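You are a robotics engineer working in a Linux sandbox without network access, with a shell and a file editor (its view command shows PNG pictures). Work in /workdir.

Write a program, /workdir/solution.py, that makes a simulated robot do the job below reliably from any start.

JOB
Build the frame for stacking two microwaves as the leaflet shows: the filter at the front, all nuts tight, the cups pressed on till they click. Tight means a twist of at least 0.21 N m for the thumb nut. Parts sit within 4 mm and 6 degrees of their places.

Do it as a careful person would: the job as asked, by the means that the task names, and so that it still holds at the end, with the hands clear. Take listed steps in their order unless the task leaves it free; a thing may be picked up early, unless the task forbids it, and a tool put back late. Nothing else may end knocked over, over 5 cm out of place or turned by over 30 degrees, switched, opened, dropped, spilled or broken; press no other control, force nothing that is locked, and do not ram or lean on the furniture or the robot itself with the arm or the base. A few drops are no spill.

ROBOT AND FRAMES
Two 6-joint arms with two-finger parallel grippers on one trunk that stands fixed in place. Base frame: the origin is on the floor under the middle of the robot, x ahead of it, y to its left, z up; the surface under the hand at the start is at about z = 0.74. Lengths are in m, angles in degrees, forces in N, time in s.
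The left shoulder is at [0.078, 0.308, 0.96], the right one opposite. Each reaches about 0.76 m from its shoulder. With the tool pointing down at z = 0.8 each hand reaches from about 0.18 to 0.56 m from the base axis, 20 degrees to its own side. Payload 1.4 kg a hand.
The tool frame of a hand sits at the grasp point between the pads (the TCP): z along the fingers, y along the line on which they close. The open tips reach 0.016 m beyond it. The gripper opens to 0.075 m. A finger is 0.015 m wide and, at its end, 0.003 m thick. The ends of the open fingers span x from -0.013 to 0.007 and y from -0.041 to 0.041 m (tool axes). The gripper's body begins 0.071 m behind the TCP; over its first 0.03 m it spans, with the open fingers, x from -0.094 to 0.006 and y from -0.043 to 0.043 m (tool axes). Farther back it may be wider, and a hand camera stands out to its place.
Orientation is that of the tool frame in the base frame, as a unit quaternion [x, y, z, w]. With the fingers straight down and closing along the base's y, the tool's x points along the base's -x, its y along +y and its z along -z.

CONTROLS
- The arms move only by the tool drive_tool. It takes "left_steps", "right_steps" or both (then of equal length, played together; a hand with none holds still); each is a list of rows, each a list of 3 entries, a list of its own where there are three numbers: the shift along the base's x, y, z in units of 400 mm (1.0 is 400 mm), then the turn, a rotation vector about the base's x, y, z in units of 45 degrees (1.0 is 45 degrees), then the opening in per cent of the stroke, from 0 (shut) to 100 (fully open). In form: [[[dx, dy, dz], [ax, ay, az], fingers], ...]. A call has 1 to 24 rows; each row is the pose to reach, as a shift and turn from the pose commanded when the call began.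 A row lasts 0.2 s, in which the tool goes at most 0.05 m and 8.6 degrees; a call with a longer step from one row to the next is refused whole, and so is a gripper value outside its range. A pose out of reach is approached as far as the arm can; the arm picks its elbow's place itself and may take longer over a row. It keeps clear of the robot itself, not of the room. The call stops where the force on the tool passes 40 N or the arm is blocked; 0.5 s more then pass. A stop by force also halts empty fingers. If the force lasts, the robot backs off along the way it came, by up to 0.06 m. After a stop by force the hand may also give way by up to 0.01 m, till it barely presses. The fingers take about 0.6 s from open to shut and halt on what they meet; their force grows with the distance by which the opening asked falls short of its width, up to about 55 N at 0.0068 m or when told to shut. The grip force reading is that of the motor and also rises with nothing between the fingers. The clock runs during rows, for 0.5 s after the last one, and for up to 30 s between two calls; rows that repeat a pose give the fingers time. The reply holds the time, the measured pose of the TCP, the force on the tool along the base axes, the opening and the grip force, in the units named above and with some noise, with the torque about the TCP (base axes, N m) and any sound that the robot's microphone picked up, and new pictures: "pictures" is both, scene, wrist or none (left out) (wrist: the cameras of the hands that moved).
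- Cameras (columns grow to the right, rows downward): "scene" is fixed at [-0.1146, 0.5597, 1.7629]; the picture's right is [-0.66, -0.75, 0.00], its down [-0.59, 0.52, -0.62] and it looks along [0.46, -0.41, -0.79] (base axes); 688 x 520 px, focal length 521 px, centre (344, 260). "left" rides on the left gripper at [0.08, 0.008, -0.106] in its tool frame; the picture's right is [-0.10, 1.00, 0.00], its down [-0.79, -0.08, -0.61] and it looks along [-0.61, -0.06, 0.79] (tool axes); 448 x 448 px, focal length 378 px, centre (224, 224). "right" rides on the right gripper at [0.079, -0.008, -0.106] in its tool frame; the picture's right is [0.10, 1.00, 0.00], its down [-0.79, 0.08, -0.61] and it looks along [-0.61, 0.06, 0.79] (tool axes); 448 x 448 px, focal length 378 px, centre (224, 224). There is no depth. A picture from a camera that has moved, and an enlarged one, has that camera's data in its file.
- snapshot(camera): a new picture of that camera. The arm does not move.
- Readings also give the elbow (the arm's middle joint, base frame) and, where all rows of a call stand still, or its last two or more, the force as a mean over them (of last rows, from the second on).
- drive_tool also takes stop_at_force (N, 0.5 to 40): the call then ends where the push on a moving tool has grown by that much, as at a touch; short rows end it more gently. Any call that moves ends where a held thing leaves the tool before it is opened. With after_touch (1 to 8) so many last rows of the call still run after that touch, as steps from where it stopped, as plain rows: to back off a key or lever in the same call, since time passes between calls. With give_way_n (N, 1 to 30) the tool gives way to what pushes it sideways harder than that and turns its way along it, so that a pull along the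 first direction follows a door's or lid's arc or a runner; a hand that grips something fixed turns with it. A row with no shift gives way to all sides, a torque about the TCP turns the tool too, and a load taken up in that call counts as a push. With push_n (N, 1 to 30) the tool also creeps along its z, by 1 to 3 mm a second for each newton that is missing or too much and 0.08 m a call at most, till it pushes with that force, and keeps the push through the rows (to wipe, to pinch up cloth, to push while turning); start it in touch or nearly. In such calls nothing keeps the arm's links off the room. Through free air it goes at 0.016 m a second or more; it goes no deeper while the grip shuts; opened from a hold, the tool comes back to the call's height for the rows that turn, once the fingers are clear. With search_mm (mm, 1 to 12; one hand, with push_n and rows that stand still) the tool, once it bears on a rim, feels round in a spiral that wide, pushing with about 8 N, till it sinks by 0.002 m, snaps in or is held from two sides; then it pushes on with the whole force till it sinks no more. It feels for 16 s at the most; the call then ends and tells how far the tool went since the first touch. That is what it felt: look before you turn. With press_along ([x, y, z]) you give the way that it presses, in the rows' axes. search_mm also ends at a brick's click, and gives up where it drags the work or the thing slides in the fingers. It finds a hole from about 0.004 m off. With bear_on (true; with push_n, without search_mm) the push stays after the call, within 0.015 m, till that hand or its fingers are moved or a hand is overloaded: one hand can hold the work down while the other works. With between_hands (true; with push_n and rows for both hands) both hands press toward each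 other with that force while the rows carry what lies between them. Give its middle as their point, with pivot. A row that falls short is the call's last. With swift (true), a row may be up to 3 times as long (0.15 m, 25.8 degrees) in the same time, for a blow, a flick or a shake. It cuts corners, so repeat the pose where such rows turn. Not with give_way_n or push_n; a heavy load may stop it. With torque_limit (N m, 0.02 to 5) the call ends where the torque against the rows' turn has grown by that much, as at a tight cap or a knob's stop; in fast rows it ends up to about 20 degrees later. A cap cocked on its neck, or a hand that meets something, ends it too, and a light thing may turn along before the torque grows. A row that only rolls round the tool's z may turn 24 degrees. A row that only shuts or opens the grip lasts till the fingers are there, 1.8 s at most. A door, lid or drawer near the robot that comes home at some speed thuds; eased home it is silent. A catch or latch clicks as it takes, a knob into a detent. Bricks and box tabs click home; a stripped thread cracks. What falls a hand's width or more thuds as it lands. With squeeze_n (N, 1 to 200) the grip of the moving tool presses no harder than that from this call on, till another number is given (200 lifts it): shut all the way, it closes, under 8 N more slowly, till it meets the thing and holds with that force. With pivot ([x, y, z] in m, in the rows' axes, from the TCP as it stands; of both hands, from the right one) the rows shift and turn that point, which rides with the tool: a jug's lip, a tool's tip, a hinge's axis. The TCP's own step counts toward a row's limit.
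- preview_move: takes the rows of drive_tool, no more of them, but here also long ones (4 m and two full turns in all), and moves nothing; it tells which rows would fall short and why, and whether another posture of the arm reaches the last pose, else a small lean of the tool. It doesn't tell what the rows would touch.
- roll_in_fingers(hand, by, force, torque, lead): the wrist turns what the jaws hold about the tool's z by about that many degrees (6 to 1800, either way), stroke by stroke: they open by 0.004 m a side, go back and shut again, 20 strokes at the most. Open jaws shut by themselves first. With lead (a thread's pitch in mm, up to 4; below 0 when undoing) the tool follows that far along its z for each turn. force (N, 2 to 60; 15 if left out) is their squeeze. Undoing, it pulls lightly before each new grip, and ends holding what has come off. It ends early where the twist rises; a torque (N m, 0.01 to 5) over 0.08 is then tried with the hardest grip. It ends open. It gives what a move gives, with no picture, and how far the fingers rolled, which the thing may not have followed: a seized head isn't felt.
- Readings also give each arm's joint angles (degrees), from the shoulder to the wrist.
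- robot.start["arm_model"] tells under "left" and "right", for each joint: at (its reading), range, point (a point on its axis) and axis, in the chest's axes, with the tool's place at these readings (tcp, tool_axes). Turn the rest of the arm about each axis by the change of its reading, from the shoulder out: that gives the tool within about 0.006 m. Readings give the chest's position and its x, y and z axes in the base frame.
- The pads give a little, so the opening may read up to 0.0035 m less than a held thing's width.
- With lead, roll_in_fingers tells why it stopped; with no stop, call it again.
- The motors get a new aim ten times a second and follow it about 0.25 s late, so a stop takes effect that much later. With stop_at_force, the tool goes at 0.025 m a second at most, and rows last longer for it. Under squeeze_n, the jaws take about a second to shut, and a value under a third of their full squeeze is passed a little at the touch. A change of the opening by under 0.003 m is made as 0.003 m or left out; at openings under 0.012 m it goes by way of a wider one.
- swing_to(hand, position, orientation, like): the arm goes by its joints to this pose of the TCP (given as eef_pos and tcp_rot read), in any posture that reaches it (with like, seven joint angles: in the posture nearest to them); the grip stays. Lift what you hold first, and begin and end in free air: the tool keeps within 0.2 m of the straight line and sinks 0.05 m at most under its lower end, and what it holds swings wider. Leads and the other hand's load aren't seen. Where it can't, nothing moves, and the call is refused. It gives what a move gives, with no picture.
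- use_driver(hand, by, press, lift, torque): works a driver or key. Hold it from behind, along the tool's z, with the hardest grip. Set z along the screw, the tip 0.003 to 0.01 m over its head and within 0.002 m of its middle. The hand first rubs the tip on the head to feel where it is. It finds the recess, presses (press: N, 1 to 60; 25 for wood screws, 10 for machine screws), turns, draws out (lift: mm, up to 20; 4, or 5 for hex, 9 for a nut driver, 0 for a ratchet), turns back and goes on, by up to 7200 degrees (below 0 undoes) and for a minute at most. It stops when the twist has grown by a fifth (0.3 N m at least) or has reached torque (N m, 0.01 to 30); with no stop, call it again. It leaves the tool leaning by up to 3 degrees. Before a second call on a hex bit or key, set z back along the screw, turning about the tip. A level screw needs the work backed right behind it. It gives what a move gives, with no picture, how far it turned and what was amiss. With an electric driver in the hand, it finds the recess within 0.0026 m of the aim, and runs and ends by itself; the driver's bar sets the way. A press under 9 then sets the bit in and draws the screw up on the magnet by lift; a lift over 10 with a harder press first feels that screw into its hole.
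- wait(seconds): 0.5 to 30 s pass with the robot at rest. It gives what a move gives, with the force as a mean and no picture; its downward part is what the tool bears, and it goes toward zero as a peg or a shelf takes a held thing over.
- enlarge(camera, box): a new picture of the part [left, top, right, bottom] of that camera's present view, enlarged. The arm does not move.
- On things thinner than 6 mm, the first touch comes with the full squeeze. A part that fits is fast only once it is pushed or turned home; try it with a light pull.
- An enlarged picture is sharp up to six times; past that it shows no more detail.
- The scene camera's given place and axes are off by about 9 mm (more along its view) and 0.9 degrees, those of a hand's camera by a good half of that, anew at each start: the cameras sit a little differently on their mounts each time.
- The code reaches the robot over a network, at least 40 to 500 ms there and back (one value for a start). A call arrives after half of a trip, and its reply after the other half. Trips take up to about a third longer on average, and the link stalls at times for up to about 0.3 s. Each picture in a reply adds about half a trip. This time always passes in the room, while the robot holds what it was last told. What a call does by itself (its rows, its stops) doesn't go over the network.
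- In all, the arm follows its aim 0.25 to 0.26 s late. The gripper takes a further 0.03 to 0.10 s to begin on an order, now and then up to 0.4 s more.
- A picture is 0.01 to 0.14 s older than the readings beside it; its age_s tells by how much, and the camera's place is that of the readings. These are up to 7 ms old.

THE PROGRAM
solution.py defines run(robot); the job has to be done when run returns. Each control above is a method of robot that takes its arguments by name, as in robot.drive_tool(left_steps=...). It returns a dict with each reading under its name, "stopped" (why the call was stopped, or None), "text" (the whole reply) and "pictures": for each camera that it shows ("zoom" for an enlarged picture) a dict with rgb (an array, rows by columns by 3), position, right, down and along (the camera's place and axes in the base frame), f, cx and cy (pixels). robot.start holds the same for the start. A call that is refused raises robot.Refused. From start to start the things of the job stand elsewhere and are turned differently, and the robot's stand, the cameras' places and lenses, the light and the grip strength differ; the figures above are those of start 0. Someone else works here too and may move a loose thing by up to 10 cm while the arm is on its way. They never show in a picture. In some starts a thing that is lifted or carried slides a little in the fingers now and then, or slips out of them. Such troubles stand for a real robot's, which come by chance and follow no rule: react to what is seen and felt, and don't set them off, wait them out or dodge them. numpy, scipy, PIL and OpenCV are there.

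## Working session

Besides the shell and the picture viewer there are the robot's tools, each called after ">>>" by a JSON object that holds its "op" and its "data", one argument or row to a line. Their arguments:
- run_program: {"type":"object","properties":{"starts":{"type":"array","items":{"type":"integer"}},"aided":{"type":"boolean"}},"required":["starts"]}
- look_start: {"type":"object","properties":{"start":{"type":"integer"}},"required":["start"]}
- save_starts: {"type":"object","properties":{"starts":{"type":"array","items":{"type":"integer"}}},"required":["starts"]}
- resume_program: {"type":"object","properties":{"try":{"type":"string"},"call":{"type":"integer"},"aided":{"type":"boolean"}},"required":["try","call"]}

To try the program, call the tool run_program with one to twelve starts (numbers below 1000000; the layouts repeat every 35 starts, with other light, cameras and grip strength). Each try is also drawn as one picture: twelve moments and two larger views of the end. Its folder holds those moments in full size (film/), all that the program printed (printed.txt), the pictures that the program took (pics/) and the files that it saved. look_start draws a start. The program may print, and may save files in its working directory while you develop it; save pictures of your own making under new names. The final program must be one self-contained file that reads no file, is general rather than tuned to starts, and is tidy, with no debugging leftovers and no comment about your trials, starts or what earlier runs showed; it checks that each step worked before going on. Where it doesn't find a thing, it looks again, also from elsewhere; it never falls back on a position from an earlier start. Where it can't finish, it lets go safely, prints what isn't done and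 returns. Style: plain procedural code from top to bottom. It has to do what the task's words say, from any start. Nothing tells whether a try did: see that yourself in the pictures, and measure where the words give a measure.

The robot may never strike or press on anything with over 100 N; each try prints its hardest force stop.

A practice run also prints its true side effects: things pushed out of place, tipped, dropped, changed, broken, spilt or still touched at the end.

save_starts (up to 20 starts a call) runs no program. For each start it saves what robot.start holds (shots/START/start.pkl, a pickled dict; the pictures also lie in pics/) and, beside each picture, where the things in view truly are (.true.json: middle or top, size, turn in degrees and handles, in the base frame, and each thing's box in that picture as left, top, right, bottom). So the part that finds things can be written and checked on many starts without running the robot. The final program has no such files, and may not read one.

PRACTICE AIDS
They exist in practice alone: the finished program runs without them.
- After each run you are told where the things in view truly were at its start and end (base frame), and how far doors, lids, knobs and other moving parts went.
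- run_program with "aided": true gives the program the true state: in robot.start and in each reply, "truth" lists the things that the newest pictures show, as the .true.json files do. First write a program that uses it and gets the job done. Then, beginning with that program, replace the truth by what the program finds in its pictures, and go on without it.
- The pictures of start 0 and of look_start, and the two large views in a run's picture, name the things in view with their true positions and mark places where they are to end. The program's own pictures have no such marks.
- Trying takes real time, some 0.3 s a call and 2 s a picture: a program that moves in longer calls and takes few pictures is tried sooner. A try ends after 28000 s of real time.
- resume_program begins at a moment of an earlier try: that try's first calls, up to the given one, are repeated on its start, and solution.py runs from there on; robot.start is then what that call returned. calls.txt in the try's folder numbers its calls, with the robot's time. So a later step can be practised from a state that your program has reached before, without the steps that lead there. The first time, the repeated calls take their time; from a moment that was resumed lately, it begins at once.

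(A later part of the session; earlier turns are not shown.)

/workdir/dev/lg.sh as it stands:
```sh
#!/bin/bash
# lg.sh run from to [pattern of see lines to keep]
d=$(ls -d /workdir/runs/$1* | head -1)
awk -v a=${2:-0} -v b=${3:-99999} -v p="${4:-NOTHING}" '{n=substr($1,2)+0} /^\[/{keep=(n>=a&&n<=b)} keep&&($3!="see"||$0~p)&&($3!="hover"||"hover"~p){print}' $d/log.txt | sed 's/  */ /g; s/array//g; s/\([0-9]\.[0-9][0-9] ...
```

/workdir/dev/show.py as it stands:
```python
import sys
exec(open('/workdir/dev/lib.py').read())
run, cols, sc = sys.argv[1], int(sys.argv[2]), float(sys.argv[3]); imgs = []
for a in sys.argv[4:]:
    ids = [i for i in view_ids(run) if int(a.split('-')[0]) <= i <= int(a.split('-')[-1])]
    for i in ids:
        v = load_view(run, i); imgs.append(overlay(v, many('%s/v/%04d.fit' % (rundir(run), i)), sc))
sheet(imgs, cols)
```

```bash
cd /workdir; bash dev/lg.sh 046_start35 183 305 'long vent' | cut -c1-130 | head -90
```

```text
[183 380s] CHECKPOINT 5 long vent real 408
[185 384s] FOLLOW right 0.63 0.95 n 173 sur 2.7 (-4.11 1.84 0.82 | -0.08 0.38 0.24)
[185 384s] see 0185 right long vent 1 OK sup 0.86 n 481 sur 1.4 (-1.59 0.31 4.24 | -0.38 -0.05 0.12) 
[188 393s] see 0188 left long vent 1 OK sup 0.84 n 503 sur 5.7 (-0.15 2.73 -1.78 | 0.07 -0.32 -0.27) 
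[188 393s] grasp long vent 1 22 18.1 ('right', 'steep 61', 3, 'lean 36', ([11., 0., 24.]), ([ 18., 75., 49., 5., 51., -69.]))
[191 403s] see 0191 right long vent 1 OK sup 0.94 n 150 sur 1.3 (0.10 1.47 2.87 | 0.19 0.53 -0.43) rank 1
[191 403s] grasp long vent 1 22 17.8 ('right', 'steep 60', 3, 'lean 36', ([11., 0., 24.]), ([ 18., 74., 49., 6., 52., -69.]))
[196 412s] closed long vent 1 2.0 of 3.0 55.5 (-5.05 -1.42 0.35 | -0.11 -0.18 -0.02)
[196 412s] draw out 0.8 [-0.58 0.04 0. ]
[198 416s] lifted [ -9.56 -4.09 -36.90] [-42.81 9.68 6.25] [-2.2 -0.4 -3.9]
[199 417s] see 0199 right long vent 1 OK sup 0.97 n 109 sur 0.0 (0.18 -0.21 -3.02 | 0.25 -0.14 -0.01) rank 0
[201 420s] see 0201 right long vent 1 OK sup 0.97 n 106 sur 0.0 (0.08 -0.08 0.17 | 0.30 -0.09 -0.10) rank 0
[203 424s] see 0203 left long vent 1 OK sup 0.88 n 436 sur 3.6 (4.71 0.02 -1.92 | 0.86 -0.50 -0.10) rank 0
[205 431s] see 0205 left long vent 1 OK sup 0.84 n 386 sur 4.5 (0.91 -0.35 1.97 | -0.17 -0.02 0.24) rank 0
[207 434s] see 0207 right long vent 1 OK sup 1.00 n 107 sur 0.0 (-0.10 -0.44 0.22 | -0.22 0.23 -0.02) rank 0
[208 435s] see 0208 left long vent 1 OK sup 0.79 n 395 sur 3.9 (-1.26 0.01 -0.43 | 0.01 -0.21 0.02) rank 0
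[208 435s] at [[2.2, 2.2, 57.9], [1.5, 1.8, 76.2]] [-0.3 0.5 -1.7]
[212 443s] see 0212 left long vent 1 OK sup 0.78 n 403 sur 1.9 (0.29 -0.26 0.53 | 0.04 -0.06 0.01) rank 0
[212 443s] at [[3.4, 2.9, 50.9], [2.9, 2.4, 72.5]] [-0.1 0.1 1.1]
[212 443s] missed at -1.8, aimed at 0.0
[216 451s] see 0216 left long vent 1 OK sup 0.80 n 404 sur 2.2 (-0.65 -0.10 -0.07 | 0.03 0.16 -0.04) rank 0
[216 451s] at [[2.8, 2.3, 51.1], [2.6, 1.9, 71.5]] [ 0. -0.3 0.1]
[216 451s] missed at -1.1, aimed at 1.0
[220 459s] see 0220 left long vent 1 OK sup 0.76 n 402 sur 1.1 (0.25 0.11 -0.14 | 0.02 -0.06 0.05) rank 0
[220 459s] at [[0.4, 1.6, 46.6], [0.8, 1.1, 66.2]] [ 1.9 1.1 -1.6]
[222 462s] see 0222 left long vent 1 OK sup 0.78 n 399 sur 2.2 (0.36 -0.08 -0.10 | -0.07 0.07 0.06) rank 0
[222 462s] at [[1.0, 2.0, 44.0], [0.9, 1.5, 63.7]] [ 1.8 -0.1 -0.7]
[224 467s] see 0224 left long vent 1 OK sup 0.88 n 386 sur 1.9 (-0.30 0.17 -0.43 | 0.02 -0.20 -0.03) rank 0
[230 478s] see 0230 left long vent 1 OK sup 0.89 n 378 sur 3.8 (0.42 -0.40 1.42 | 0.04 0.08 -0.03) rank 0
[230 478s] at [[4.0, -0.3, 39.0], [9.5, -0.9, 59.3]] [-4.6 0.6 6.7]
[230 478s] missed at -8.4, aimed at 0.0
[237 494s] see 0237 left long vent 1 OK sup 0.87 n 383 sur 3.8 (-0.17 -0.47 1.09 | 0.08 0.32 -0.07) rank 0
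[237 494s] at [[4.1, -1.1, 39.3], [8.0, -1.5, 56.3]] [-1.9 1.9 6.7]
[237 494s] missed at -6.9, aimed at 0.0
[244 509s] see 0244 left long vent 1 OK sup 0.90 n 376 sur 3.1 (-0.01 -0.42 0.95 | 0.03 0.21 -0.07) rank 0
[244 509s] at [[3.7, -1.5, 39.1], [8.0, -1.9, 56.6]] [-5.1 0.3 9.3]
[244 509s] missed at -6.9, aimed at 0.0
[251 524s] see 0251 left long vent 1 OK sup 0.84 n 373 sur 4.1 (-0.23 -0.18 0.94 | 0.20 0.08 -0.15) rank 0
[251 524s] at [[3.4, -1.5, 37.4], [5.9, -2.0, 57.8]] [-5.8 2. 12.1]
[251 524s] missed at -4.9, aimed at 0.0
[253 529s] SETBACK a long vent does not go in
[255 532s] see 0255 right long vent 1 OK sup 0.99 n 114 sur 0.0 (0.16 -0.62 -1.79 | -0.67 -0.19 -0.06) rank 2
[257 534s] see 0257 left long vent 1 OK sup 0.86 n 411 sur 2.2 (-1.96 -0.10 -0.79 | -0.20 -0.60 -0.17) rank 0
[259 539s] see 0259 left long vent 1 OK sup 0.82 n 382 sur 2.1 (0.46 0.19 0.13 | 0.02 0.20 0.14) rank 0
[261 542s] FOLLOW right 0.62 0.96 n 70 sur 1.5 (1.68 -1.44 0.51 | -0.03 -0.05 -0.32)
[261 542s] see 0261 right long vent 1 OK sup 0.95 n 109 sur 0.0 (-0.17 -0.73 0.53 | -0.57 0.31 0.12) rank 1
[262 544s] see 0262 left long vent 1 OK sup 0.80 n 413 sur 1.4 (1.09 -0.29 -0.09 | -0.09 -0.17 0.07) rank 0
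[262 544s] at [[2.1, 5.7, 55.5], [-0.5, 5.3, 74.0]] [-2.7 -0.7 -2.7]
[265 549s] see 0265 left long vent 1 OK sup 0.79 n 415 sur 1.5 (-0.07 0.42 -0.10 | 0.10 -0.03 0.06) rank 0
[265 549s] at [[0.6, 2.6, 44.8], [-0.9, 2.2, 63.4]] [ 2.7 0.9 -2.5]
[267 554s] see 0267 left long vent 1 OK sup 0.88 n 379 sur 1.4 (-0.06 -0.02 -0.21 | 0.01 -0.19 -0.04) rank 0
[273 566s] see 0273 left long vent 1 OK sup 0.94 n 373 sur 1.6 (0.00 0.33 2.17 | 0.00 0.69 -0.13) rank 1
[273 566s] at [[2.0, -1.9, 41.0], [8.9, -2.2, 55.5]] [1.7 1.4 4.5]
[273 566s] missed at -7.8, aimed at 0.0
[279 578s] see 0279 left long vent 1 OK sup 0.88 n 376 sur 2.9 (-0.44 -0.06 0.77 | 0.12 0.17 -0.14) rank 0
[279 578s] at [[1.9, -2.1, 39.8], [5.0, -2.4, 55.3]] [-2.8 0.4 6.5]
[279 578s] missed at -3.9, aimed at 0.0
[286 594s] see 0286 left long vent 1 OK sup 0.86 n 375 sur 3.7 (-0.29 0.30 0.30 | 0.29 0.37 -0.11) rank 0
[286 594s] at [[2.1, -2.5, 38.4], [5.7, -2.8, 54.0]] [-2.1 1.7 8.5]
[286 594s] missed at -4.6, aimed at 0.0
[291 604s] see 0291 left long vent 1 OK sup 0.84 n 377 sur 3.6 (0.00 0.54 0.02 | 0.33 0.07 -0.11) rank 0
[291 604s] at [[0.9, -2.3, 36.2], [3.6, -2.7, 52.6]] [-1. 3.2 9. ]
[291 604s] missed at -2.5, aimed at 0.5
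[293 609s] SETBACK a long vent does not go in
[295 611s] see 0295 right long vent 1 OK sup 0.97 n 107 sur 0.0 (0.05 -0.85 -2.79 | -0.83 -0.83 0.26) rank 2
[297 614s] see 0297 left long vent 1 OK sup 0.89 n 405 sur 2.0 (-0.52 0.11 -0.78 | -0.47 -0.29 0.04) rank 0
[299 619s] see 0299 left long vent 1 OK sup 0.82 n 377 sur 2.9 (0.11 -0.46 0.95 | -0.20 0.12 0.06) rank 0
[301 622s] see 0301 right long vent 1 OK sup 0.99 n 110 sur 0.0 (-0.05 -0.77 0.19 | -0.59 0.23 0.17) rank 1
[302 623s] see 0302 left long vent 1 OK sup 0.82 n 396 sur 1.4 (0.54 0.19 0.30 | 0.08 -0.02 0.18) rank 0
[302 623s] at [[6.3, 4.1, 64.5], [2.8, 3.6, 85.4]] [ 1.4 1.3 -1.2]
```

```bash
cd /workdir; bash dev/lg.sh 046_start35 208 240 'hover' | cut -c1-130 | grep hover | tr '\n' ';' | cut -c1-1500; python3 dev/show.py 046_start35 3 0.9 207 222 224 230 237 273
```

```text
[208 435s] hover [[0.5, -0.2, 4.8]] 0.25;[209 438s] hover [[2.7, 0.7, 7.8]] 0.62;[210 440s] hover [[0.9, 0.4, 0.4]] 0.46;[213 446s] hover [[1.4, 0.1, -1.0]] 0.46;[214 448s] hover [[0.2, 0.2, -1.6]] 0.32;[217 454s] hover [[-1.0, -1.4, -2.5]] 0.46;[218 456s] hover [[-0.4, -0.7, -2.0]] 0.27;[224 467s] hover [[-0.5, 4.0, 10.9]] 0.43;[225 469s] hover [[-2.4, 2.7, 7.7]] 0.33;[226 472s] hover [[-0.6, 2.4, 6.1]] 0.44;[227 474s] hover [[0.8, 2.0, 6.1]] 0.39;[231 482s] hover [[5.2, 2.0, 7.2]] 0.81;[232 484s] hover [[2.5, 1.8, 4.9]] 0.67;[233 486s] hover [[3.8, 1.5, 4.3]] 1.09;[234 489s] hover [[2.1, 1.2, 3.2]] 1.01;[238 497s] hover [[1.8, 1.0, 4.2]] 0.78;[239 499s] hover [[0.8, 1.3, 4.6]] 0.75;[240 502s] hover [[1.4, 1.2, 4.6]] 0.88;
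```

View /workdir/m.png

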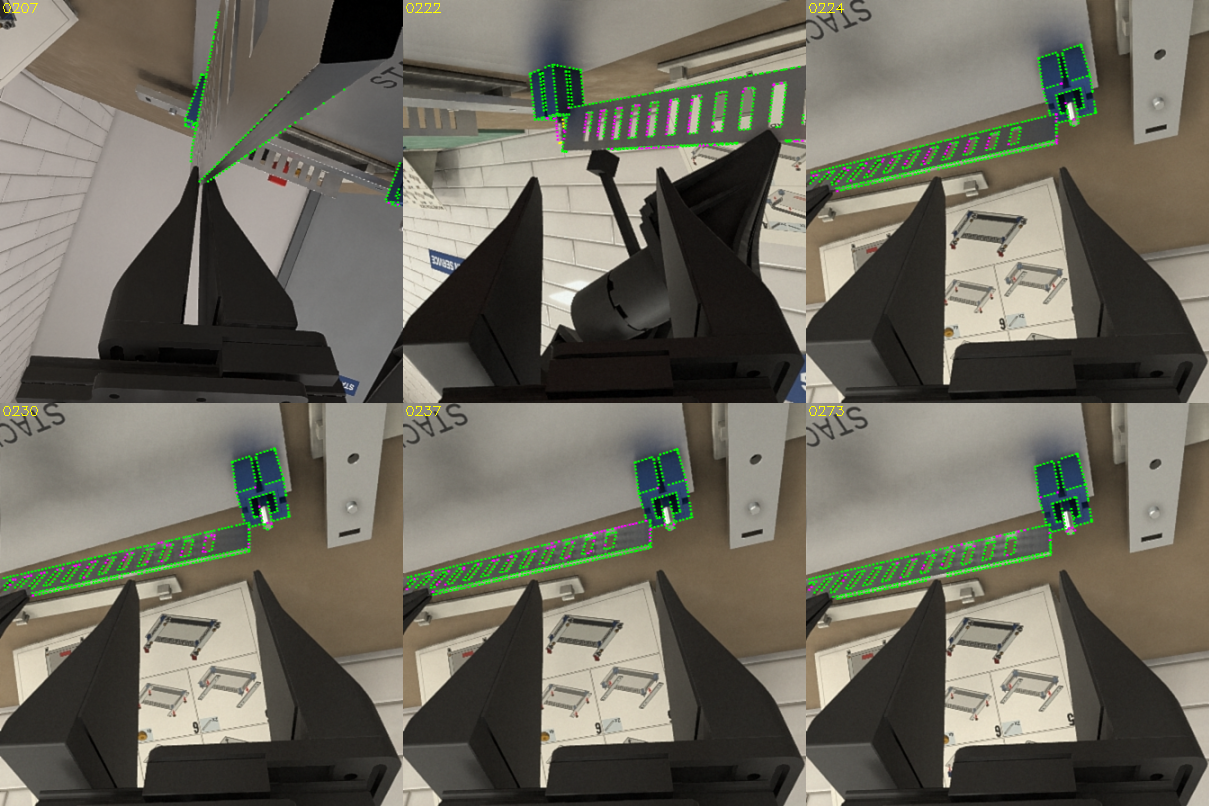

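```bash
cd /workdir; bash dev/lg.sh 046_start39 363 530 'filter' | cut -c1-135 | grep -v "other arm" | head -75
```

```text
[363 660s] CHECKPOINT 8 filter real 779
[366 668s] see 0366 right filter 1 OK sup 0.84 n 294 sur 0.7 (2.23 0.80 -0.24 | -0.11 -0.33 0.04) 
[369 675s] see 0369 left filter 1 OK sup 0.95 n 108 sur 2.0 (0.89 0.34 1.30 | 0.10 0.27 -0.10) 
[369 675s] grasp filter 1 22 1.7 ('left', 'steep 8', 3, 'lean 3', ([ 2., -0., 23.]), ([ 66., 37., 98., 40., 83., -26.]))
[371 679s] see 0371 left filter 1 OK sup 0.83 n 258 sur 2.9 (0.88 1.81 5.82 | 5.50 -1.50 -0.11) rank 1
[371 679s] grasp filter 1 22 0.7 ('left', 'steep 8', 3, 'lean 0', ([ 2., -0., 18.]), ([ 66., 39., 94., 44., 82., -26.]))
[375 685s] closed filter 1 2.4 of 3.0 52.8 (0.89 -0.62 1.79 | -0.03 0.38 0.03)
[375 685s] draw out 1 [ 0.09 -0.03 0. ]
[377 689s] lifted [-2.86 2.25 -9.50] [ 9.79 -0.64 -5.20] [-0.4 -0.4 -1.9]
[378 690s] see 0378 left filter 1 OK sup 0.88 n 110 sur 0.0 (-0.21 -0.19 -1.34 | 0.45 1.50 0.20) rank 0
[380 693s] see 0380 left filter 1 OK sup 0.89 n 111 sur 0.0 (-0.34 0.09 -0.82 | 0.15 2.36 0.18) rank 0
[382 697s] see 0382 right filter 1 OK sup 0.74 n 199 sur 2.3 (-1.70 0.20 -5.73 | -0.24 1.73 0.14) rank 0
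[384 701s] see 0384 right filter 1 OK sup 0.73 n 150 sur 2.1 (4.15 0.58 2.53 | 2.32 0.60 -0.34) rank 2
[386 704s] see 0386 left filter 1 OK sup 0.91 n 108 sur 0.0 (-0.66 -1.43 -10.38 | -0.09 4.20 0.22) rank 2
[387 705s] see 0387 right filter 1 OK sup 0.70 n 136 sur 2.3 (1.25 -1.11 0.43 | -2.50 -0.38 0.07) rank 0
[387 705s] at [[2.8, 0.0, 74.6], [3.8, -0.3, 58.0]] [-0.6 -0.2 0.6]
[391 713s] see 0391 right filter 1 OK sup 0.70 n 122 sur 1.9 (-0.99 0.08 -0.32 | 0.21 -0.39 0.04) rank 0
[391 713s] at [[1.5, -1.9, 59.7], [0.3, -2.1, 45.4]] [-0.3 0.1 0.3]
[393 719s] see 0393 right filter 1 OK sup 0.95 n 146 sur 2.4 (4.65 0.79 -8.62 | -0.28 -2.28 0.35) rank 2
[397 727s] see 0397 right filter 1 OK sup 0.91 n 159 sur 0.9 (0.74 0.08 0.64 | -0.02 0.54 -0.03) rank 0
[397 727s] at [[0.0, 2.1, 49.9], [0.3, 1.5, 28.2]] [ 0.4 -1.3 0.4]
[397 727s] missed at 0.1, aimed at 0.0
[401 735s] see 0401 right filter 1 OK sup 0.94 n 155 sur 3.4 (-0.39 -0.08 -1.36 | -0.00 0.51 0.15) rank 0
[401 735s] at [[2.8, 1.3, 47.5], [2.3, 0.6, 22.1]] [-1.1 -0.4 -0.5]
[403 738s] see 0403 right filter 1 OK sup 0.92 n 151 sur 0.5 (-0.21 -0.05 -0.55 | -0.02 0.05 0.00) rank 0
[403 738s] at [[3.3, 0.6, 44.3], [2.4, -0.2, 18.1]] [ 0.2 -0.3 0.7]
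[405 742s] see 0405 right filter 1 OK sup 0.95 n 117 sur 3.6 (0.82 -0.28 1.91 | 0.04 3.82 0.13) rank 1
[405 742s] at [[6.1, 0.3, 34.6], [2.6, -1.1, -0.1]] [-1.8 7.2 6.4]
[407 748s] see 0407 right filter 1 OK sup 0.96 n 81 sur 2.0 (-0.96 -0.75 1.66 | -0.28 6.12 0.16) rank 2
[407 748s] at [[5.7, 0.5, 41.0], [3.6, -1.5, -0.7]] [ 1.4 -1.2 8.6]
[408 750s] REPLY drive_tool None ['left hand out of reach, approached as far as the arm can: row 2 (row 2: the arm would meet the other
[409 751s] see 0409 right filter 1 OK sup 0.97 n 59 sur 4.3 (0.01 0.01 7.07 | -0.17 1.76 0.02) rank 0
[409 751s] at [[5.8, 2.2, 39.2], [1.9, 1.5, 15.1]] [-0.1 5.8 9.5]
[410 752s] REPLY drive_tool None ['left hand out of reach, approached as far as the arm can: row 1 (row 1: the arm would meet the other
[413 756s] REPLY drive_tool None ['left hand out of reach, approached as far as the arm can: row 2 (row 2: the arm would meet the other
[414 756s] see 0414 right filter 1 BAD sup 0.50 n 54 sur 2.6 (0.62 0.97 -0.29 | -1.43 -0.01 0.10) 
[414 756s] see 0414 right filter 1 OK sup 0.85 n 54 sur 1.7 (0.74 2.29 -7.19 | -2.16 -0.78 0.72) rank 1
[414 756s] SEATED? filter 1 True [[1.4, 1.1, -10.1], [-4.1, 1.0, -4.2]] 2.40
[419 767s] FOLLOW left 0.62 0.65 n 537 sur 1.9 (-2.44 -1.92 -0.16 | -0.30 0.38 -0.13)
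[419 767s] FOLLOW plate 0.62 0.62 n 530 sur 1.3 (-1.88 -1.77 0.23 | -0.10 0.02 -0.03)
[419 767s] FOLLOW plate 0.62 0.64 n 530 sur 1.6 (-4.77 -3.17 -0.63 | -0.03 0.15 -0.72)
[419 767s] see 0419 left filter 1 BAD sup 0.07 n 246 sur 1.2 (0.98 0.29 8.05 | -0.01 0.15 -0.02) 
[427 782s] FOLLOW left 0.55 0.55 n 622 sur 1.4 (-2.96 0.22 -0.97 | 0.16 0.28 -0.20)
[427 782s] FOLLOW plate 0.55 0.53 n 622 sur 1.4 (-3.06 0.26 -0.54 | 0.03 0.05 -0.21)
[427 782s] FOLLOW plate 0.55 0.52 n 622 sur 0.9 (-3.07 0.26 -0.52 | 0.03 0.04 -0.21)
[427 782s] see 0427 left filter 1 BAD sup 0.16 n 266 sur 0.8 (0.00 -0.11 0.01 | 0.44 -0.00 -0.08) 
[427 782s] see 0427 left filter 1 BAD sup 0.15 n 266 sur 0.8 (0.00 -0.14 0.03 | 0.56 -0.01 -0.05) rank 0
[427 782s] SEATED? filter 1 False [[0.0, -0.0, 0.0], [0.0, 0.0, 0.0]] 0.0
[431 792s] see 0431 right filter 1 BAD sup 0.42 n 106 sur 1.2 (-0.80 0.11 -0.11 | 0.72 -0.02 -0.03) 
[439 806s] FOLLOW right 0.71 0.72 n 727 sur 0.6 (0.43 -0.49 -0.40 | -0.03 -0.04 -0.03)
[439 806s] FOLLOW plate 0.71 0.71 n 726 sur 0.7 (0.39 -0.52 -0.34 | 0.00 -0.02 -0.03)
[439 806s] FOLLOW plate 0.71 0.72 n 727 sur 0.7 (0.40 -0.52 -0.37 | -0.02 -0.01 -0.03)
[439 806s] see 0439 right filter 1 BAD sup 0.26 n 256 sur 1.7 (-1.67 -0.27 0.22 | 0.56 0.00 -0.02) 
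[439 806s] see 0439 right filter 1 BAD sup 0.33 n 254 sur 2.4 (-0.36 -2.03 3.53 | -0.46 0.26 4.38) rank 1
[439 806s] SEATED? filter 1 False [[0.0, -0.0, 0.0], [0.0, 0.0, 0.0]] 0.0
[439 806s] SETBACK a filter does not sit in its place
[441 809s] see 0441 right filter 1 BAD sup 0.21 n 271 sur 1.7 (-1.71 0.43 0.13 | 0.09 0.02 0.12) 
[444 816s] see 0444 left filter 1 BAD sup 0.19 n 290 sur 1.3 (1.46 0.08 -0.02 | -0.26 0.02 0.02) 
[457 842s] long filter 0.14 [0.13 0.14 0.74]
[459 847s] see 0459 right filter 1 OK sup 0.91 n 167 sur 1.4 (0.20 0.07 -0.66 | 2.56 -0.12 0.36) 
[461 855s] REPLY drive_tool stopped in row 12 (left hand): the force on the tool passed its limit at 46 N (the readings are from after 
[461 855s] SETBACK the left arm was stopped on its way
[465 864s] see 0465 right filter 1 OK sup 0.88 n 172 sur 1.6 (0.19 0.35 -0.21 | 2.21 0.10 -0.11) 
[467 872s] REPLY drive_tool stopped in row 12 (left hand): the force on the tool passed its limit at 46 N (the readings are from after 
[467 872s] SETBACK the left arm was stopped on its way
[471 881s] see 0471 right filter 1 OK sup 0.88 n 172 sur 1.1 (0.46 -0.24 -0.18 | 1.21 -0.04 0.04) 
[473 889s] REPLY drive_tool stopped in row 12 (left hand): the force on the tool passed its limit at 43 N (the readings are from after 
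[473 889s] SETBACK the left arm was stopped on its way
[477 898s] see 0477 right filter 1 OK sup 0.87 n 175 sur 1.2 (-0.01 -0.10 -0.35 | 1.01 0.04 0.01) 
[479 906s] REPLY drive_tool None ['the left upper arm leant on something, up to 13 N']
[480 907s] FOLLOW left 0.24 0.79 n 112 sur 4.7 (-8.08 -2.05 -2.85 | -0.22 1.47 0.12)
[480 907s] FOLLOW plate 0.24 0.72 n 109 sur 2.8 (-2.53 0.29 -0.20 | 0.01 0.16 1.15)
[480 907s] FOLLOW plate 0.24 0.72 n 113 sur 1.5 (-1.72 0.68 -0.19 | 0.00 0.15 1.35)
[480 907s] grasp filter 1 22 inf None
[481 909s] REPLY drive_tool stopped in row 3 (left hand): the force on the tool passed its limit at 42 N (the readings are from after t
```

```bash
cd /workdir; python3 dev/show.py 046_start39 4 0.68 371 378 386 382 384 391 393 397 403 405 414 419 427 459 480 490
```

```text
(no output)
```

View /workdir/m.png

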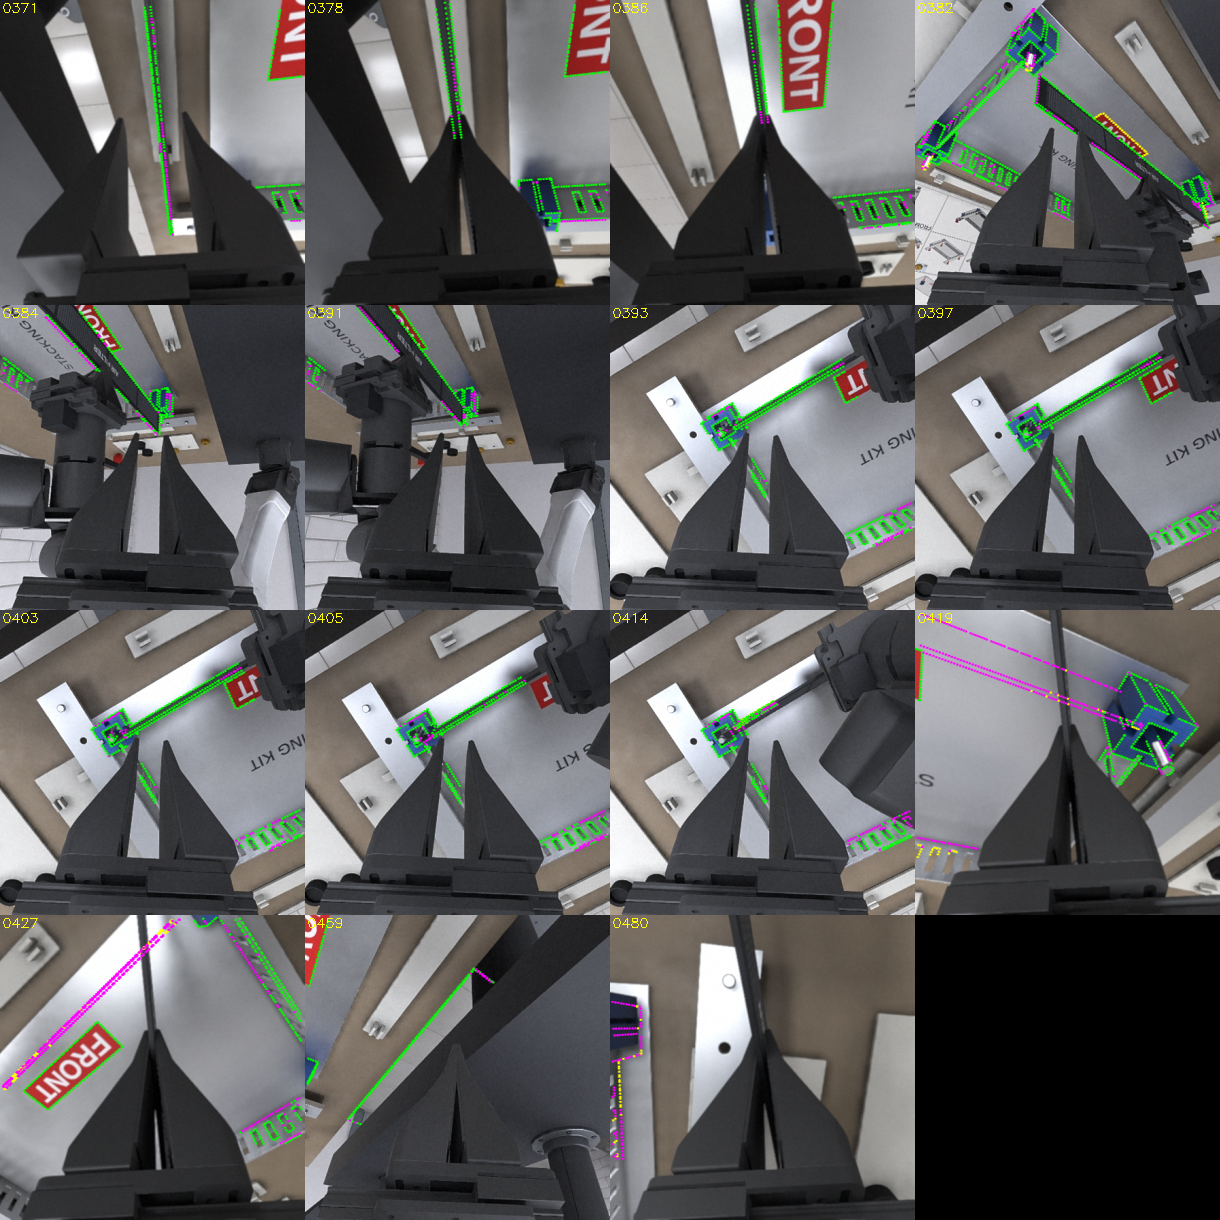

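```bash
cd /workdir; python3 dev/tru.py 046_start39 369 414 filter | cut -c1-150; python3 dev/show.py 046_start39 2 1.4 382 384
```

```text
378 l filter 1 est [-193.6  -29.8  110.1] yaw 87 tilt 4 true [-195.6  -33.6  104. ] -93.0 4
380 l filter 1 est [-129.5    2.   100.1] yaw 90 tilt 0 true [-130.    -0.7   95. ] -89.0 2
382 r filter 1 est [-129.3    2.3   99.8] yaw 90 tilt 0 true [-130.    -0.7   95. ] -89.0 2
384 r filter 1 est [-129.5    0.7   94.1] yaw 90 tilt 1 true [-130.    -0.7   95. ] -89.0 2
386 l filter 1 est [-130.3   -1.    96.4] yaw 90 tilt 2 true [-129.1   -6.7   95. ] -90.0 3
387 r filter 1 est [-128.6   -0.2   92.8] yaw 90 tilt 3 true [-129.1   -6.7   95. ] -90.0 3
391 r filter 1 est [-129.4   -0.5   79.9] yaw 90 tilt 3 true [-131.2   -8.7   82. ] -90.0 2
393 r filter 1 est [-129.6   -0.9   79.1] yaw 90 tilt 2 true [-132.2   -7.7   81. ] -90.0 2
397 r filter 1 est [-129.8    2.2   65. ] yaw 90 tilt 2 true [-131.2   -8.7   76. ] -90.0 5
401 r filter 1 est [-127.6    2.7   62.7] yaw 90 tilt 3 true [-129.2   -8.7   73. ] -90.0 5
403 r filter 1 est [-127.2    1.9   58.5] yaw 90 tilt 3 true [-128.2   -9.8   70. ] -90.0 5
405 r filter 1 est [-126.1    0.7   42.1] yaw 90 tilt 1 true [-127.2  -11.8   54. ] -90.0 7
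407 r filter 1 est [-126.7    2.8   45.4] yaw 90 tilt 1 true [-127.2  -11.8   54. ] -90.0 7
409 r filter 1 est [-126.3    3.    47.4] yaw 91 tilt 2 true [-126.2  -10.8   54. ] -90.0 7
```

View /workdir/m.png

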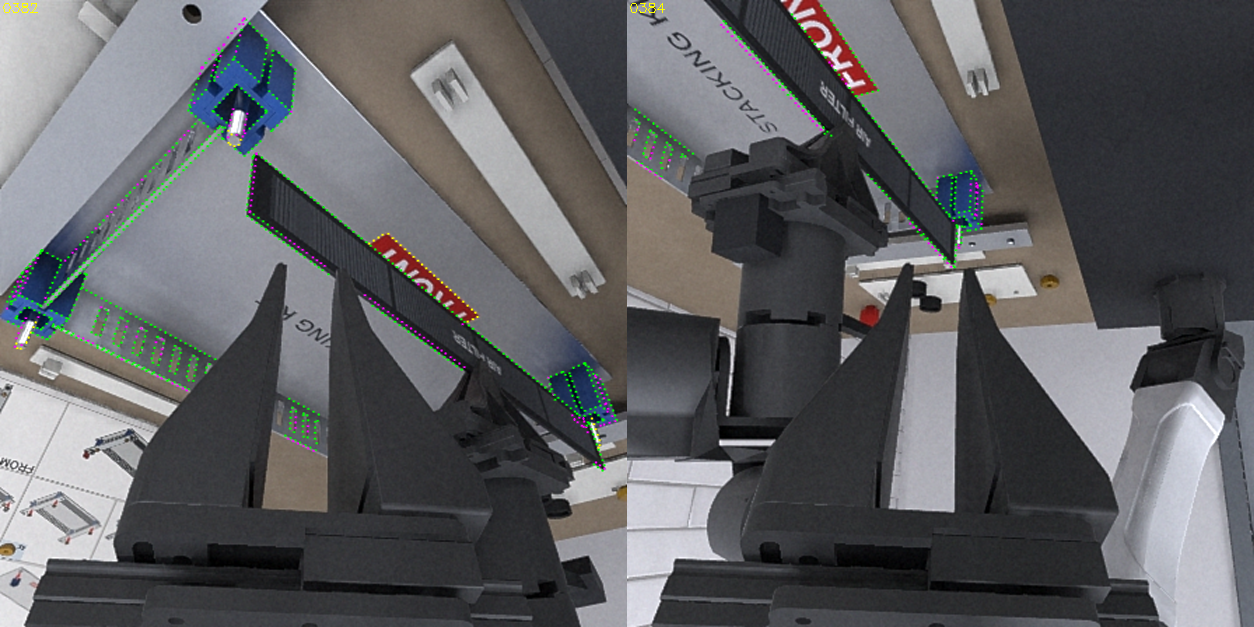

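```bash
cd /workdir; bash dev/lg.sh 046_start41 306 440 'filter' | cut -c1-135 | grep -v "other arm\|FOLLOW" | head -60;  python3 dev/tru.py 046_start41 340 482 filter | cut -c1-100 | awk 'NR%2==1' | head -30
```

```text
[306 655s] SEATED? short vent 2 True [[0.1, -0.3, 1.2], [0.1, 0.4, 1.0]] 0.60
[307 657s] CHECKPOINT 8 filter real 697
[310 665s] see 0310 right filter 1 OK sup 0.94 n 108 sur 1.1 (-0.58 0.11 -0.06 | -2.17 -0.07 -0.26) 
[313 674s] see 0313 left filter 1 OK sup 0.91 n 82 sur 1.8 (-0.23 0.58 -0.16 | 0.11 -0.01 0.18) 
[313 674s] grasp filter 1 22 11.5 ('right', 'steep 20', 3, 'lean 21', ([-157., 0., 48.]), ([ 46., 14., 136., 39., 71., -46.]))
[316 689s] see 0316 right filter 1 OK sup 0.99 n 189 sur 2.2 (-0.27 3.73 -5.03 | 3.57 -0.56 -0.19) rank 1
[316 689s] grasp filter 1 22 23.0 ('right', 'steep 58', 3, 'lean 39', ([-103., 0., 140.]), ([ 15., 29., 139., 41., 37., -74.]))
[318 696s] see 0318 right filter 1 OK sup 0.83 n 137 sur 3.1 (12.16 3.45 -2.23 | -1.08 0.52 0.11) rank 1
[318 696s] grasp filter 1 22 inf None
[318 696s] grasp filter 1 22 inf None
[318 696s] SETBACK a filter is out of reach
[320 707s] see 0320 right filter 1 OK sup 0.58 n 117 sur 2.3 (-1.89 -0.79 0.72 | 0.35 0.01 0.10) 
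[323 715s] see 0323 left filter 1 OK sup 0.59 n 170 sur 1.9 (-0.54 -0.49 0.22 | 0.22 -0.05 -0.02) 
[323 715s] grasp filter 1 22 inf None
[325 724s] see 0325 left filter 1 OK sup 0.94 n 330 sur 2.4 (0.02 -1.16 -1.03 | 6.67 -0.82 0.12) rank 1
[325 724s] grasp filter 1 22 18.8 ('right', 'steep 50', 3, 'lean 42', ([-157., 0., 48.]), ([ 37., 44., 112., 65., 56., -65.]))
[328 741s] see 0328 right filter 1 OK sup 0.85 n 196 sur 2.7 (0.25 -0.43 5.70 | -0.35 1.03 0.09) rank 0
[328 741s] grasp filter 1 22 13.3 ('right', 'steep 29', 3, 'lean 21', ([-157., 0., 48.]), ([ 44., 23., 128., 46., 65., -50.]))
[330 747s] see 0330 right filter 1 OK sup 0.96 n 146 sur 1.8 (0.04 0.07 -2.83 | -4.59 -0.37 -0.31) rank 1
[330 747s] grasp filter 1 22 22.7 ('right', 'steep 62', 3, 'lean 36', ([-86., 0., 155.]), ([ 13., 27., 143., 35., 31., -73.]))
[332 753s] see 0332 right filter 1 OK sup 0.71 n 133 sur 3.9 (-1.20 -0.76 1.26 | -0.84 -0.00 -0.23) rank 0
[332 753s] grasp filter 1 22 21.0 ('right', 'steep 62', 3, 'lean 36', ([-86., 0., 155.]), ([ 13., 26., 144., 35., 31., -74.]))
[337 765s] closed filter 1 2.2 of 3.0 52.9 (-4.09 -3.17 0.42 | 0.52 -0.66 -0.98)
[337 765s] draw out 1 [0.59 0.01 0. ]
[339 770s] lifted [-2.40 -3.41 -7.92] [63.06 1.59 -1.39 ] [-0.7 0.7 -2.3]
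[340 771s] see 0340 right filter 1 OK sup 0.89 n 159 sur 0.0 (-5.75 0.27 6.14 | -0.26 -0.46 0.13) rank 0
[342 776s] see 0342 right filter 1 OK sup 0.97 n 159 sur 0.0 (-5.41 0.81 0.79 | -0.04 -0.27 0.30) rank 0
[344 781s] see 0344 left filter 1 OK sup 0.99 n 235 sur 2.5 (-3.53 -2.20 -0.23 | 0.26 0.16 -0.50) rank 0
[346 785s] see 0346 left filter 1 OK sup 0.99 n 144 sur 2.2 (0.08 -0.32 0.58 | -0.36 -0.21 -0.08) rank 0
[348 788s] see 0348 right filter 1 OK sup 0.98 n 150 sur 0.0 (-0.83 1.00 1.65 | -0.11 -0.50 0.26) rank 0
[349 789s] see 0349 left filter 1 OK sup 0.97 n 142 sur 2.1 (-0.20 -0.12 0.23 | -0.11 -0.12 -0.12) rank 0
[349 789s] at [[1.5, 0.7, 59.5], [0.7, 0.4, 77.5]] [-0.2 -0.2 0.9]
[352 795s] see 0352 left filter 1 OK sup 0.95 n 127 sur 1.2 (-0.06 0.18 -0.49 | 0.00 0.14 0.03) rank 0
[352 795s] at [[0.5, 1.2, 44.3], [1.6, 0.8, 62.4]] [-0.1 0.2 0.6]
[354 799s] see 0354 left filter 1 OK sup 0.95 n 250 sur 3.6 (0.28 0.14 0.02 | -0.03 0.06 0.23) rank 0
[360 812s] see 0360 left filter 1 OK sup 0.91 n 245 sur 0.8 (-0.11 -0.01 -0.42 | 0.07 0.13 -0.03) rank 0
[360 812s] at [[-0.1, -0.6, 22.5], [0.0, -1.1, 43.9]] [0. 0.7 1.6]
[362 816s] see 0362 left filter 1 OK sup 0.90 n 247 sur 4.3 (-0.61 -0.92 1.05 | 0.14 -0.27 -0.12) rank 0
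[362 816s] at [[0.9, 9.6, 12.5], [10.3, 7.4, 54.7]] [ -2.7 -12.4 18.8]
[364 823s] see 0364 left filter 1 OK sup 0.92 n 262 sur 2.7 (0.62 0.04 1.17 | 0.08 -0.37 0.10) rank 0
[364 823s] at [[5.1, 14.8, 14.2], [4.1, 13.0, 53.4]] [ 0.2 -4.5 11.8]
[366 829s] see 0366 left filter 1 OK sup 0.93 n 262 sur 4.2 (0.03 -0.86 -0.18 | -0.02 0.09 -0.14) rank 0
[366 829s] at [[7.5, 15.7, 14.5], [4.8, 14.1, 52.0]] [ 0.1 -2.7 11.8]
[371 841s] see 0371 left filter 1 OK sup 0.89 n 241 sur 4.9 (-0.01 -3.05 0.22 | -0.35 0.06 0.47) 
[371 841s] see 0371 left filter 1 OK sup 0.89 n 242 sur 0.4 (0.30 -0.41 -3.18 | -0.04 0.19 0.03) rank 1
[371 841s] SEATED? filter 1 True [[5.3, 0.2, -1.8], [1.8, 0.2, -3.8]] 0.66
[371 841s] SETBACK a filter does not sit in its place
[374 849s] see 0374 right filter 1 OK sup 0.66 n 237 sur 1.2 (-0.28 0.11 5.22 | -0.27 0.31 -0.06) 
[377 857s] see 0377 left filter 1 OK sup 0.87 n 278 sur 2.4 (0.06 0.05 0.81 | 0.21 -0.27 -0.06) 
[377 857s] grasp filter 1 22 0.3 ('left', 'steep 1', 3, 'lean 0', ([ 0., 0., 18.]), ([ 57., 35., 103., 42., 89., -32.]))
[379 861s] see 0379 left filter 1 OK sup 0.90 n 250 sur 2.2 (0.05 1.13 -5.13 | 2.07 1.48 0.74) rank 1
[379 861s] grasp filter 1 22 0.2 ('left', 'steep 2', 3, 'lean 0', ([ 0., 0., 18.]), ([ 56., 36., 103., 40., 87., -33.]))
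[384 871s] closed filter 1 2.2 of 3.0 53.0 (1.24 -0.81 0.26 | -0.05 0.48 0.00)
[384 871s] draw out 0 [0.02 0.03 0. ]
[386 875s] lifted [-3.03 2.41 -9.28] [ 0.27 3.07 -4.27] [-0.7 0.1 -2.1]
[387 876s] see 0387 left filter 1 OK sup 0.92 n 118 sur 0.0 (0.42 0.06 0.22 | 2.28 -2.41 0.36) rank 0
[389 878s] see 0389 left filter 1 OK sup 0.93 n 116 sur 0.0 (0.67 0.65 1.22 | 1.61 -3.87 -0.10) rank 0
[391 883s] see 0391 right filter 1 OK sup 0.83 n 89 sur 4.5 (6.32 -0.65 23.89 | -0.25 -7.62 -0.44) rank 2
[393 889s] see 0393 right filter 1 OK sup 0.83 n 122 sur 2.4 (-1.31 1.17 4.63 | -0.35 -0.57 0.19) rank 0
[395 893s] see 0395 left filter 1 OK sup 0.97 n 122 sur 0.0 (-0.19 0.20 0.14 | -0.09 -0.03 -0.04) rank 0
340 r filter 1 est [-175.8    4.   100. ] yaw 92 tilt 24 true [-171.   -1.  109.] -89.0 24
344 l filter 1 est [-134.5   -0.5   99.8] yaw 90 tilt 0 true [-133.   -6.  103.] -90.0 1
348 r filter 1 est [-129.8   -0.1   94.5] yaw 90 tilt 2 true [-130.   -3.   97.] -90.0 3
352 l filter 1 est [-128.8   -0.    80.8] yaw 90 tilt 3 true [-130.   -2.   82.] -90.0 3
360 l filter 1 est [-130.    -2.    60.7] yaw 90 tilt 3 true [-130.   -5.   63.] -90.0 4
364 l filter 1 est [-125.5   11.3   59.5] yaw 90 tilt 5 true [-126.   10.   65.] -90.0 6
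387 l filter 1 est [-127.6    2.    95.7] yaw 91 tilt 2 true [-127.    6.  124.] -89.0 7
391 r filter 1 est [-128.    0.  103.] yaw 90 tilt 0 true [-129.    3.  132.] -90.0 8
395 l filter 1 est [-132.9   -2.2   97. ] yaw 89 tilt 3 true [-131.   -3.   99.] -90.0 3
400 r filter 1 est [-130.2   -1.9   80.4] yaw 90 tilt 2 true [-131.   -4.   82.] -91.0 2
404 r filter 1 est [-130.4   -0.    77. ] yaw 90 tilt 2 true [-131.   -3.   77.] -91.0 2
410 r filter 1 est [-127.8   -1.3   63.7] yaw 90 tilt 4 true [-128.   -5.   65.] -90.0 4
417 r filter 1 est [-130.1    3.1   61.5] yaw 90 tilt 3 true [-130.    0.   55.] -90.0 4
421 r filter 1 est [-130.1   -0.1   49.6] yaw 90 tilt 1 true [-130.   -1.   42.] -90.0 4
```

```bash
cd /workdir; bash dev/lg.sh 046_start41 396 482 'filter' | cut -c1-135 | grep -v "other arm\|FOLLOW" | head -34;  python3 dev/tru.py 046_start41 417 482 filter | cut -c1-100 | head -8
```

```text
[396 895s] see 0396 right filter 1 OK sup 0.88 n 119 sur 1.4 (0.40 -0.20 0.14 | -0.07 -0.14 -0.00) rank 0
[396 895s] at [[-3.4, -2.4, 78.5], [-0.9, -2.8, 60.0]] [-0.4 1.3 0.5]
[400 903s] see 0400 right filter 1 OK sup 0.77 n 101 sur 1.2 (0.95 -0.02 1.37 | 0.14 -0.26 -0.10) rank 1
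[400 903s] at [[-1.9, -1.6, 62.7], [1.2, -1.9, 46.6]] [-0.4 -0.1 0.6]
[402 906s] see 0402 right filter 1 OK sup 0.81 n 101 sur 2.5 (0.39 -0.14 -0.33 | 0.16 0.14 -0.10) rank 0
[402 906s] at [[-2.2, -1.2, 58.5], [1.2, -1.6, 41.9]] [-0.1 -0.2 -0.1]
[404 913s] see 0404 right filter 1 OK sup 0.91 n 173 sur 1.8 (0.03 0.50 -0.28 | 0.03 0.03 -0.03) rank 0
[407 918s] see 0407 right filter 1 OK sup 0.92 n 157 sur 2.9 (0.46 0.42 -0.28 | 0.05 0.14 0.11) rank 0
[407 918s] at [[3.6, -2.0, 50.9], [1.5, -2.8, 24.0]] [-0.1 0.9 1.2]
[407 918s] missed at -2.9, aimed at 0.0
[410 924s] see 0410 right filter 1 OK sup 0.93 n 158 sur 1.9 (0.18 -0.02 -0.01 | -0.00 -0.00 0.11) rank 0
[410 924s] at [[3.2, -2.2, 51.1], [1.2, -3.2, 22.4]] [-0.9 0.4 1.9]
[410 924s] missed at -2.5, aimed at 0.5
[413 930s] see 0413 right filter 1 OK sup 0.91 n 159 sur 2.6 (-0.54 0.15 -0.02 | 0.02 -0.14 -0.11) rank 0
[413 930s] at [[2.2, -0.8, 50.1], [0.8, -1.5, 25.4]] [0.7 0.2 1.7]
[413 930s] missed at -1.4, aimed at 1.0
[417 939s] see 0417 right filter 1 OK sup 0.93 n 159 sur 2.8 (-0.03 0.40 -0.22 | 0.01 0.08 0.12) rank 0
[417 939s] at [[0.3, 2.1, 44.6], [-1.4, 1.6, 24.0]] [ 0.1 -0.7 0.1]
[419 944s] see 0419 right filter 1 OK sup 0.97 n 140 sur 2.3 (-0.08 -0.36 2.10 | 0.08 1.86 0.07) rank 1
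[419 944s] at [[1.4, -0.1, 30.0], [-1.1, -0.4, 14.3]] [-2.3 5.7 12.7]
[421 950s] see 0421 right filter 1 OK sup 0.99 n 126 sur 1.9 (0.72 -0.23 0.75 | -0.01 1.61 0.13) rank 1
[421 950s] at [[1.5, 0.1, 28.5], [-0.6, -0.0, 18.1]] [ 0.6 0.1 13.9]
[423 957s] see 0423 right filter 1 OK sup 0.99 n 112 sur 4.9 (0.24 -0.64 -0.16 | 0.05 -0.06 0.19) rank 0
[423 957s] at [[2.2, 0.3, 20.9], [-0.7, 0.3, 24.9]] [ 1.1 -1.8 14.4]
[428 969s] see 0428 right filter 1 OK sup 0.71 n 161 sur 5.5 (-2.84 -2.35 0.46 | -2.08 0.02 0.45) 
[428 969s] see 0428 right filter 1 OK sup 0.91 n 160 sur 1.1 (-0.08 -1.10 2.22 | 2.11 1.29 -0.12) rank 1
[428 969s] SEATED? filter 1 True [[4.4, -3.4, 7.7], [2.2, -3.5, -2.2]] 1.35
[432 978s] see 0432 right filter 1 OK sup 0.95 n 259 sur 2.9 (1.48 1.46 10.65 | -0.44 2.61 -0.33) 
[446 1005s] see 0446 right filter 1 OK sup 0.89 n 289 sur 3.5 (-1.71 -1.56 0.43 | 1.20 0.07 0.28) 
[446 1005s] see 0446 right filter 1 OK sup 0.89 n 288 sur 0.5 (-0.06 -0.05 -0.00 | 0.06 0.05 -0.00) rank 0
[446 1005s] SEATED? filter 1 True [[2.1, -1.8, 0.9], [-0.0, -1.8, 0.0]] 1.30
[447 1007s] CHECKPOINT 9 rail real 1194
[450 1014s] see 0450 left filter 1 OK sup 0.83 n 52 sur 4.5 (0.18 -1.40 0.22 | -0.32 0.22 0.03) 
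[452 1017s] grasp rail 1 1 0.5 ('left', 'steep 1', 45, 'lean 0', ([13., 0., 9.]), ([ -7., 22., 130., 29., 91., -6.]))
417 r filter 1 est [-130.1    3.1   61.5] yaw 90 tilt 3 true [-130.    0.   55.] -90.0 4
419 r filter 1 est [-129.9    0.7   47.1] yaw 90 tilt 0 true [-129.   -1.   42.] -90.0 4
421 r filter 1 est [-130.1   -0.1   49.6] yaw 90 tilt 1 true [-130.   -1.   42.] -90.0 4
423 r filter 1 est [-130.3   -0.2   50.2] yaw 90 tilt 1 true [-130.   -1.   42.] -90.0 4
```

```bash
cd /workdir; python3 dev/show.py 046_start41 3 0.95 313 332 340 344 371 446
```

```text
(no output)
```

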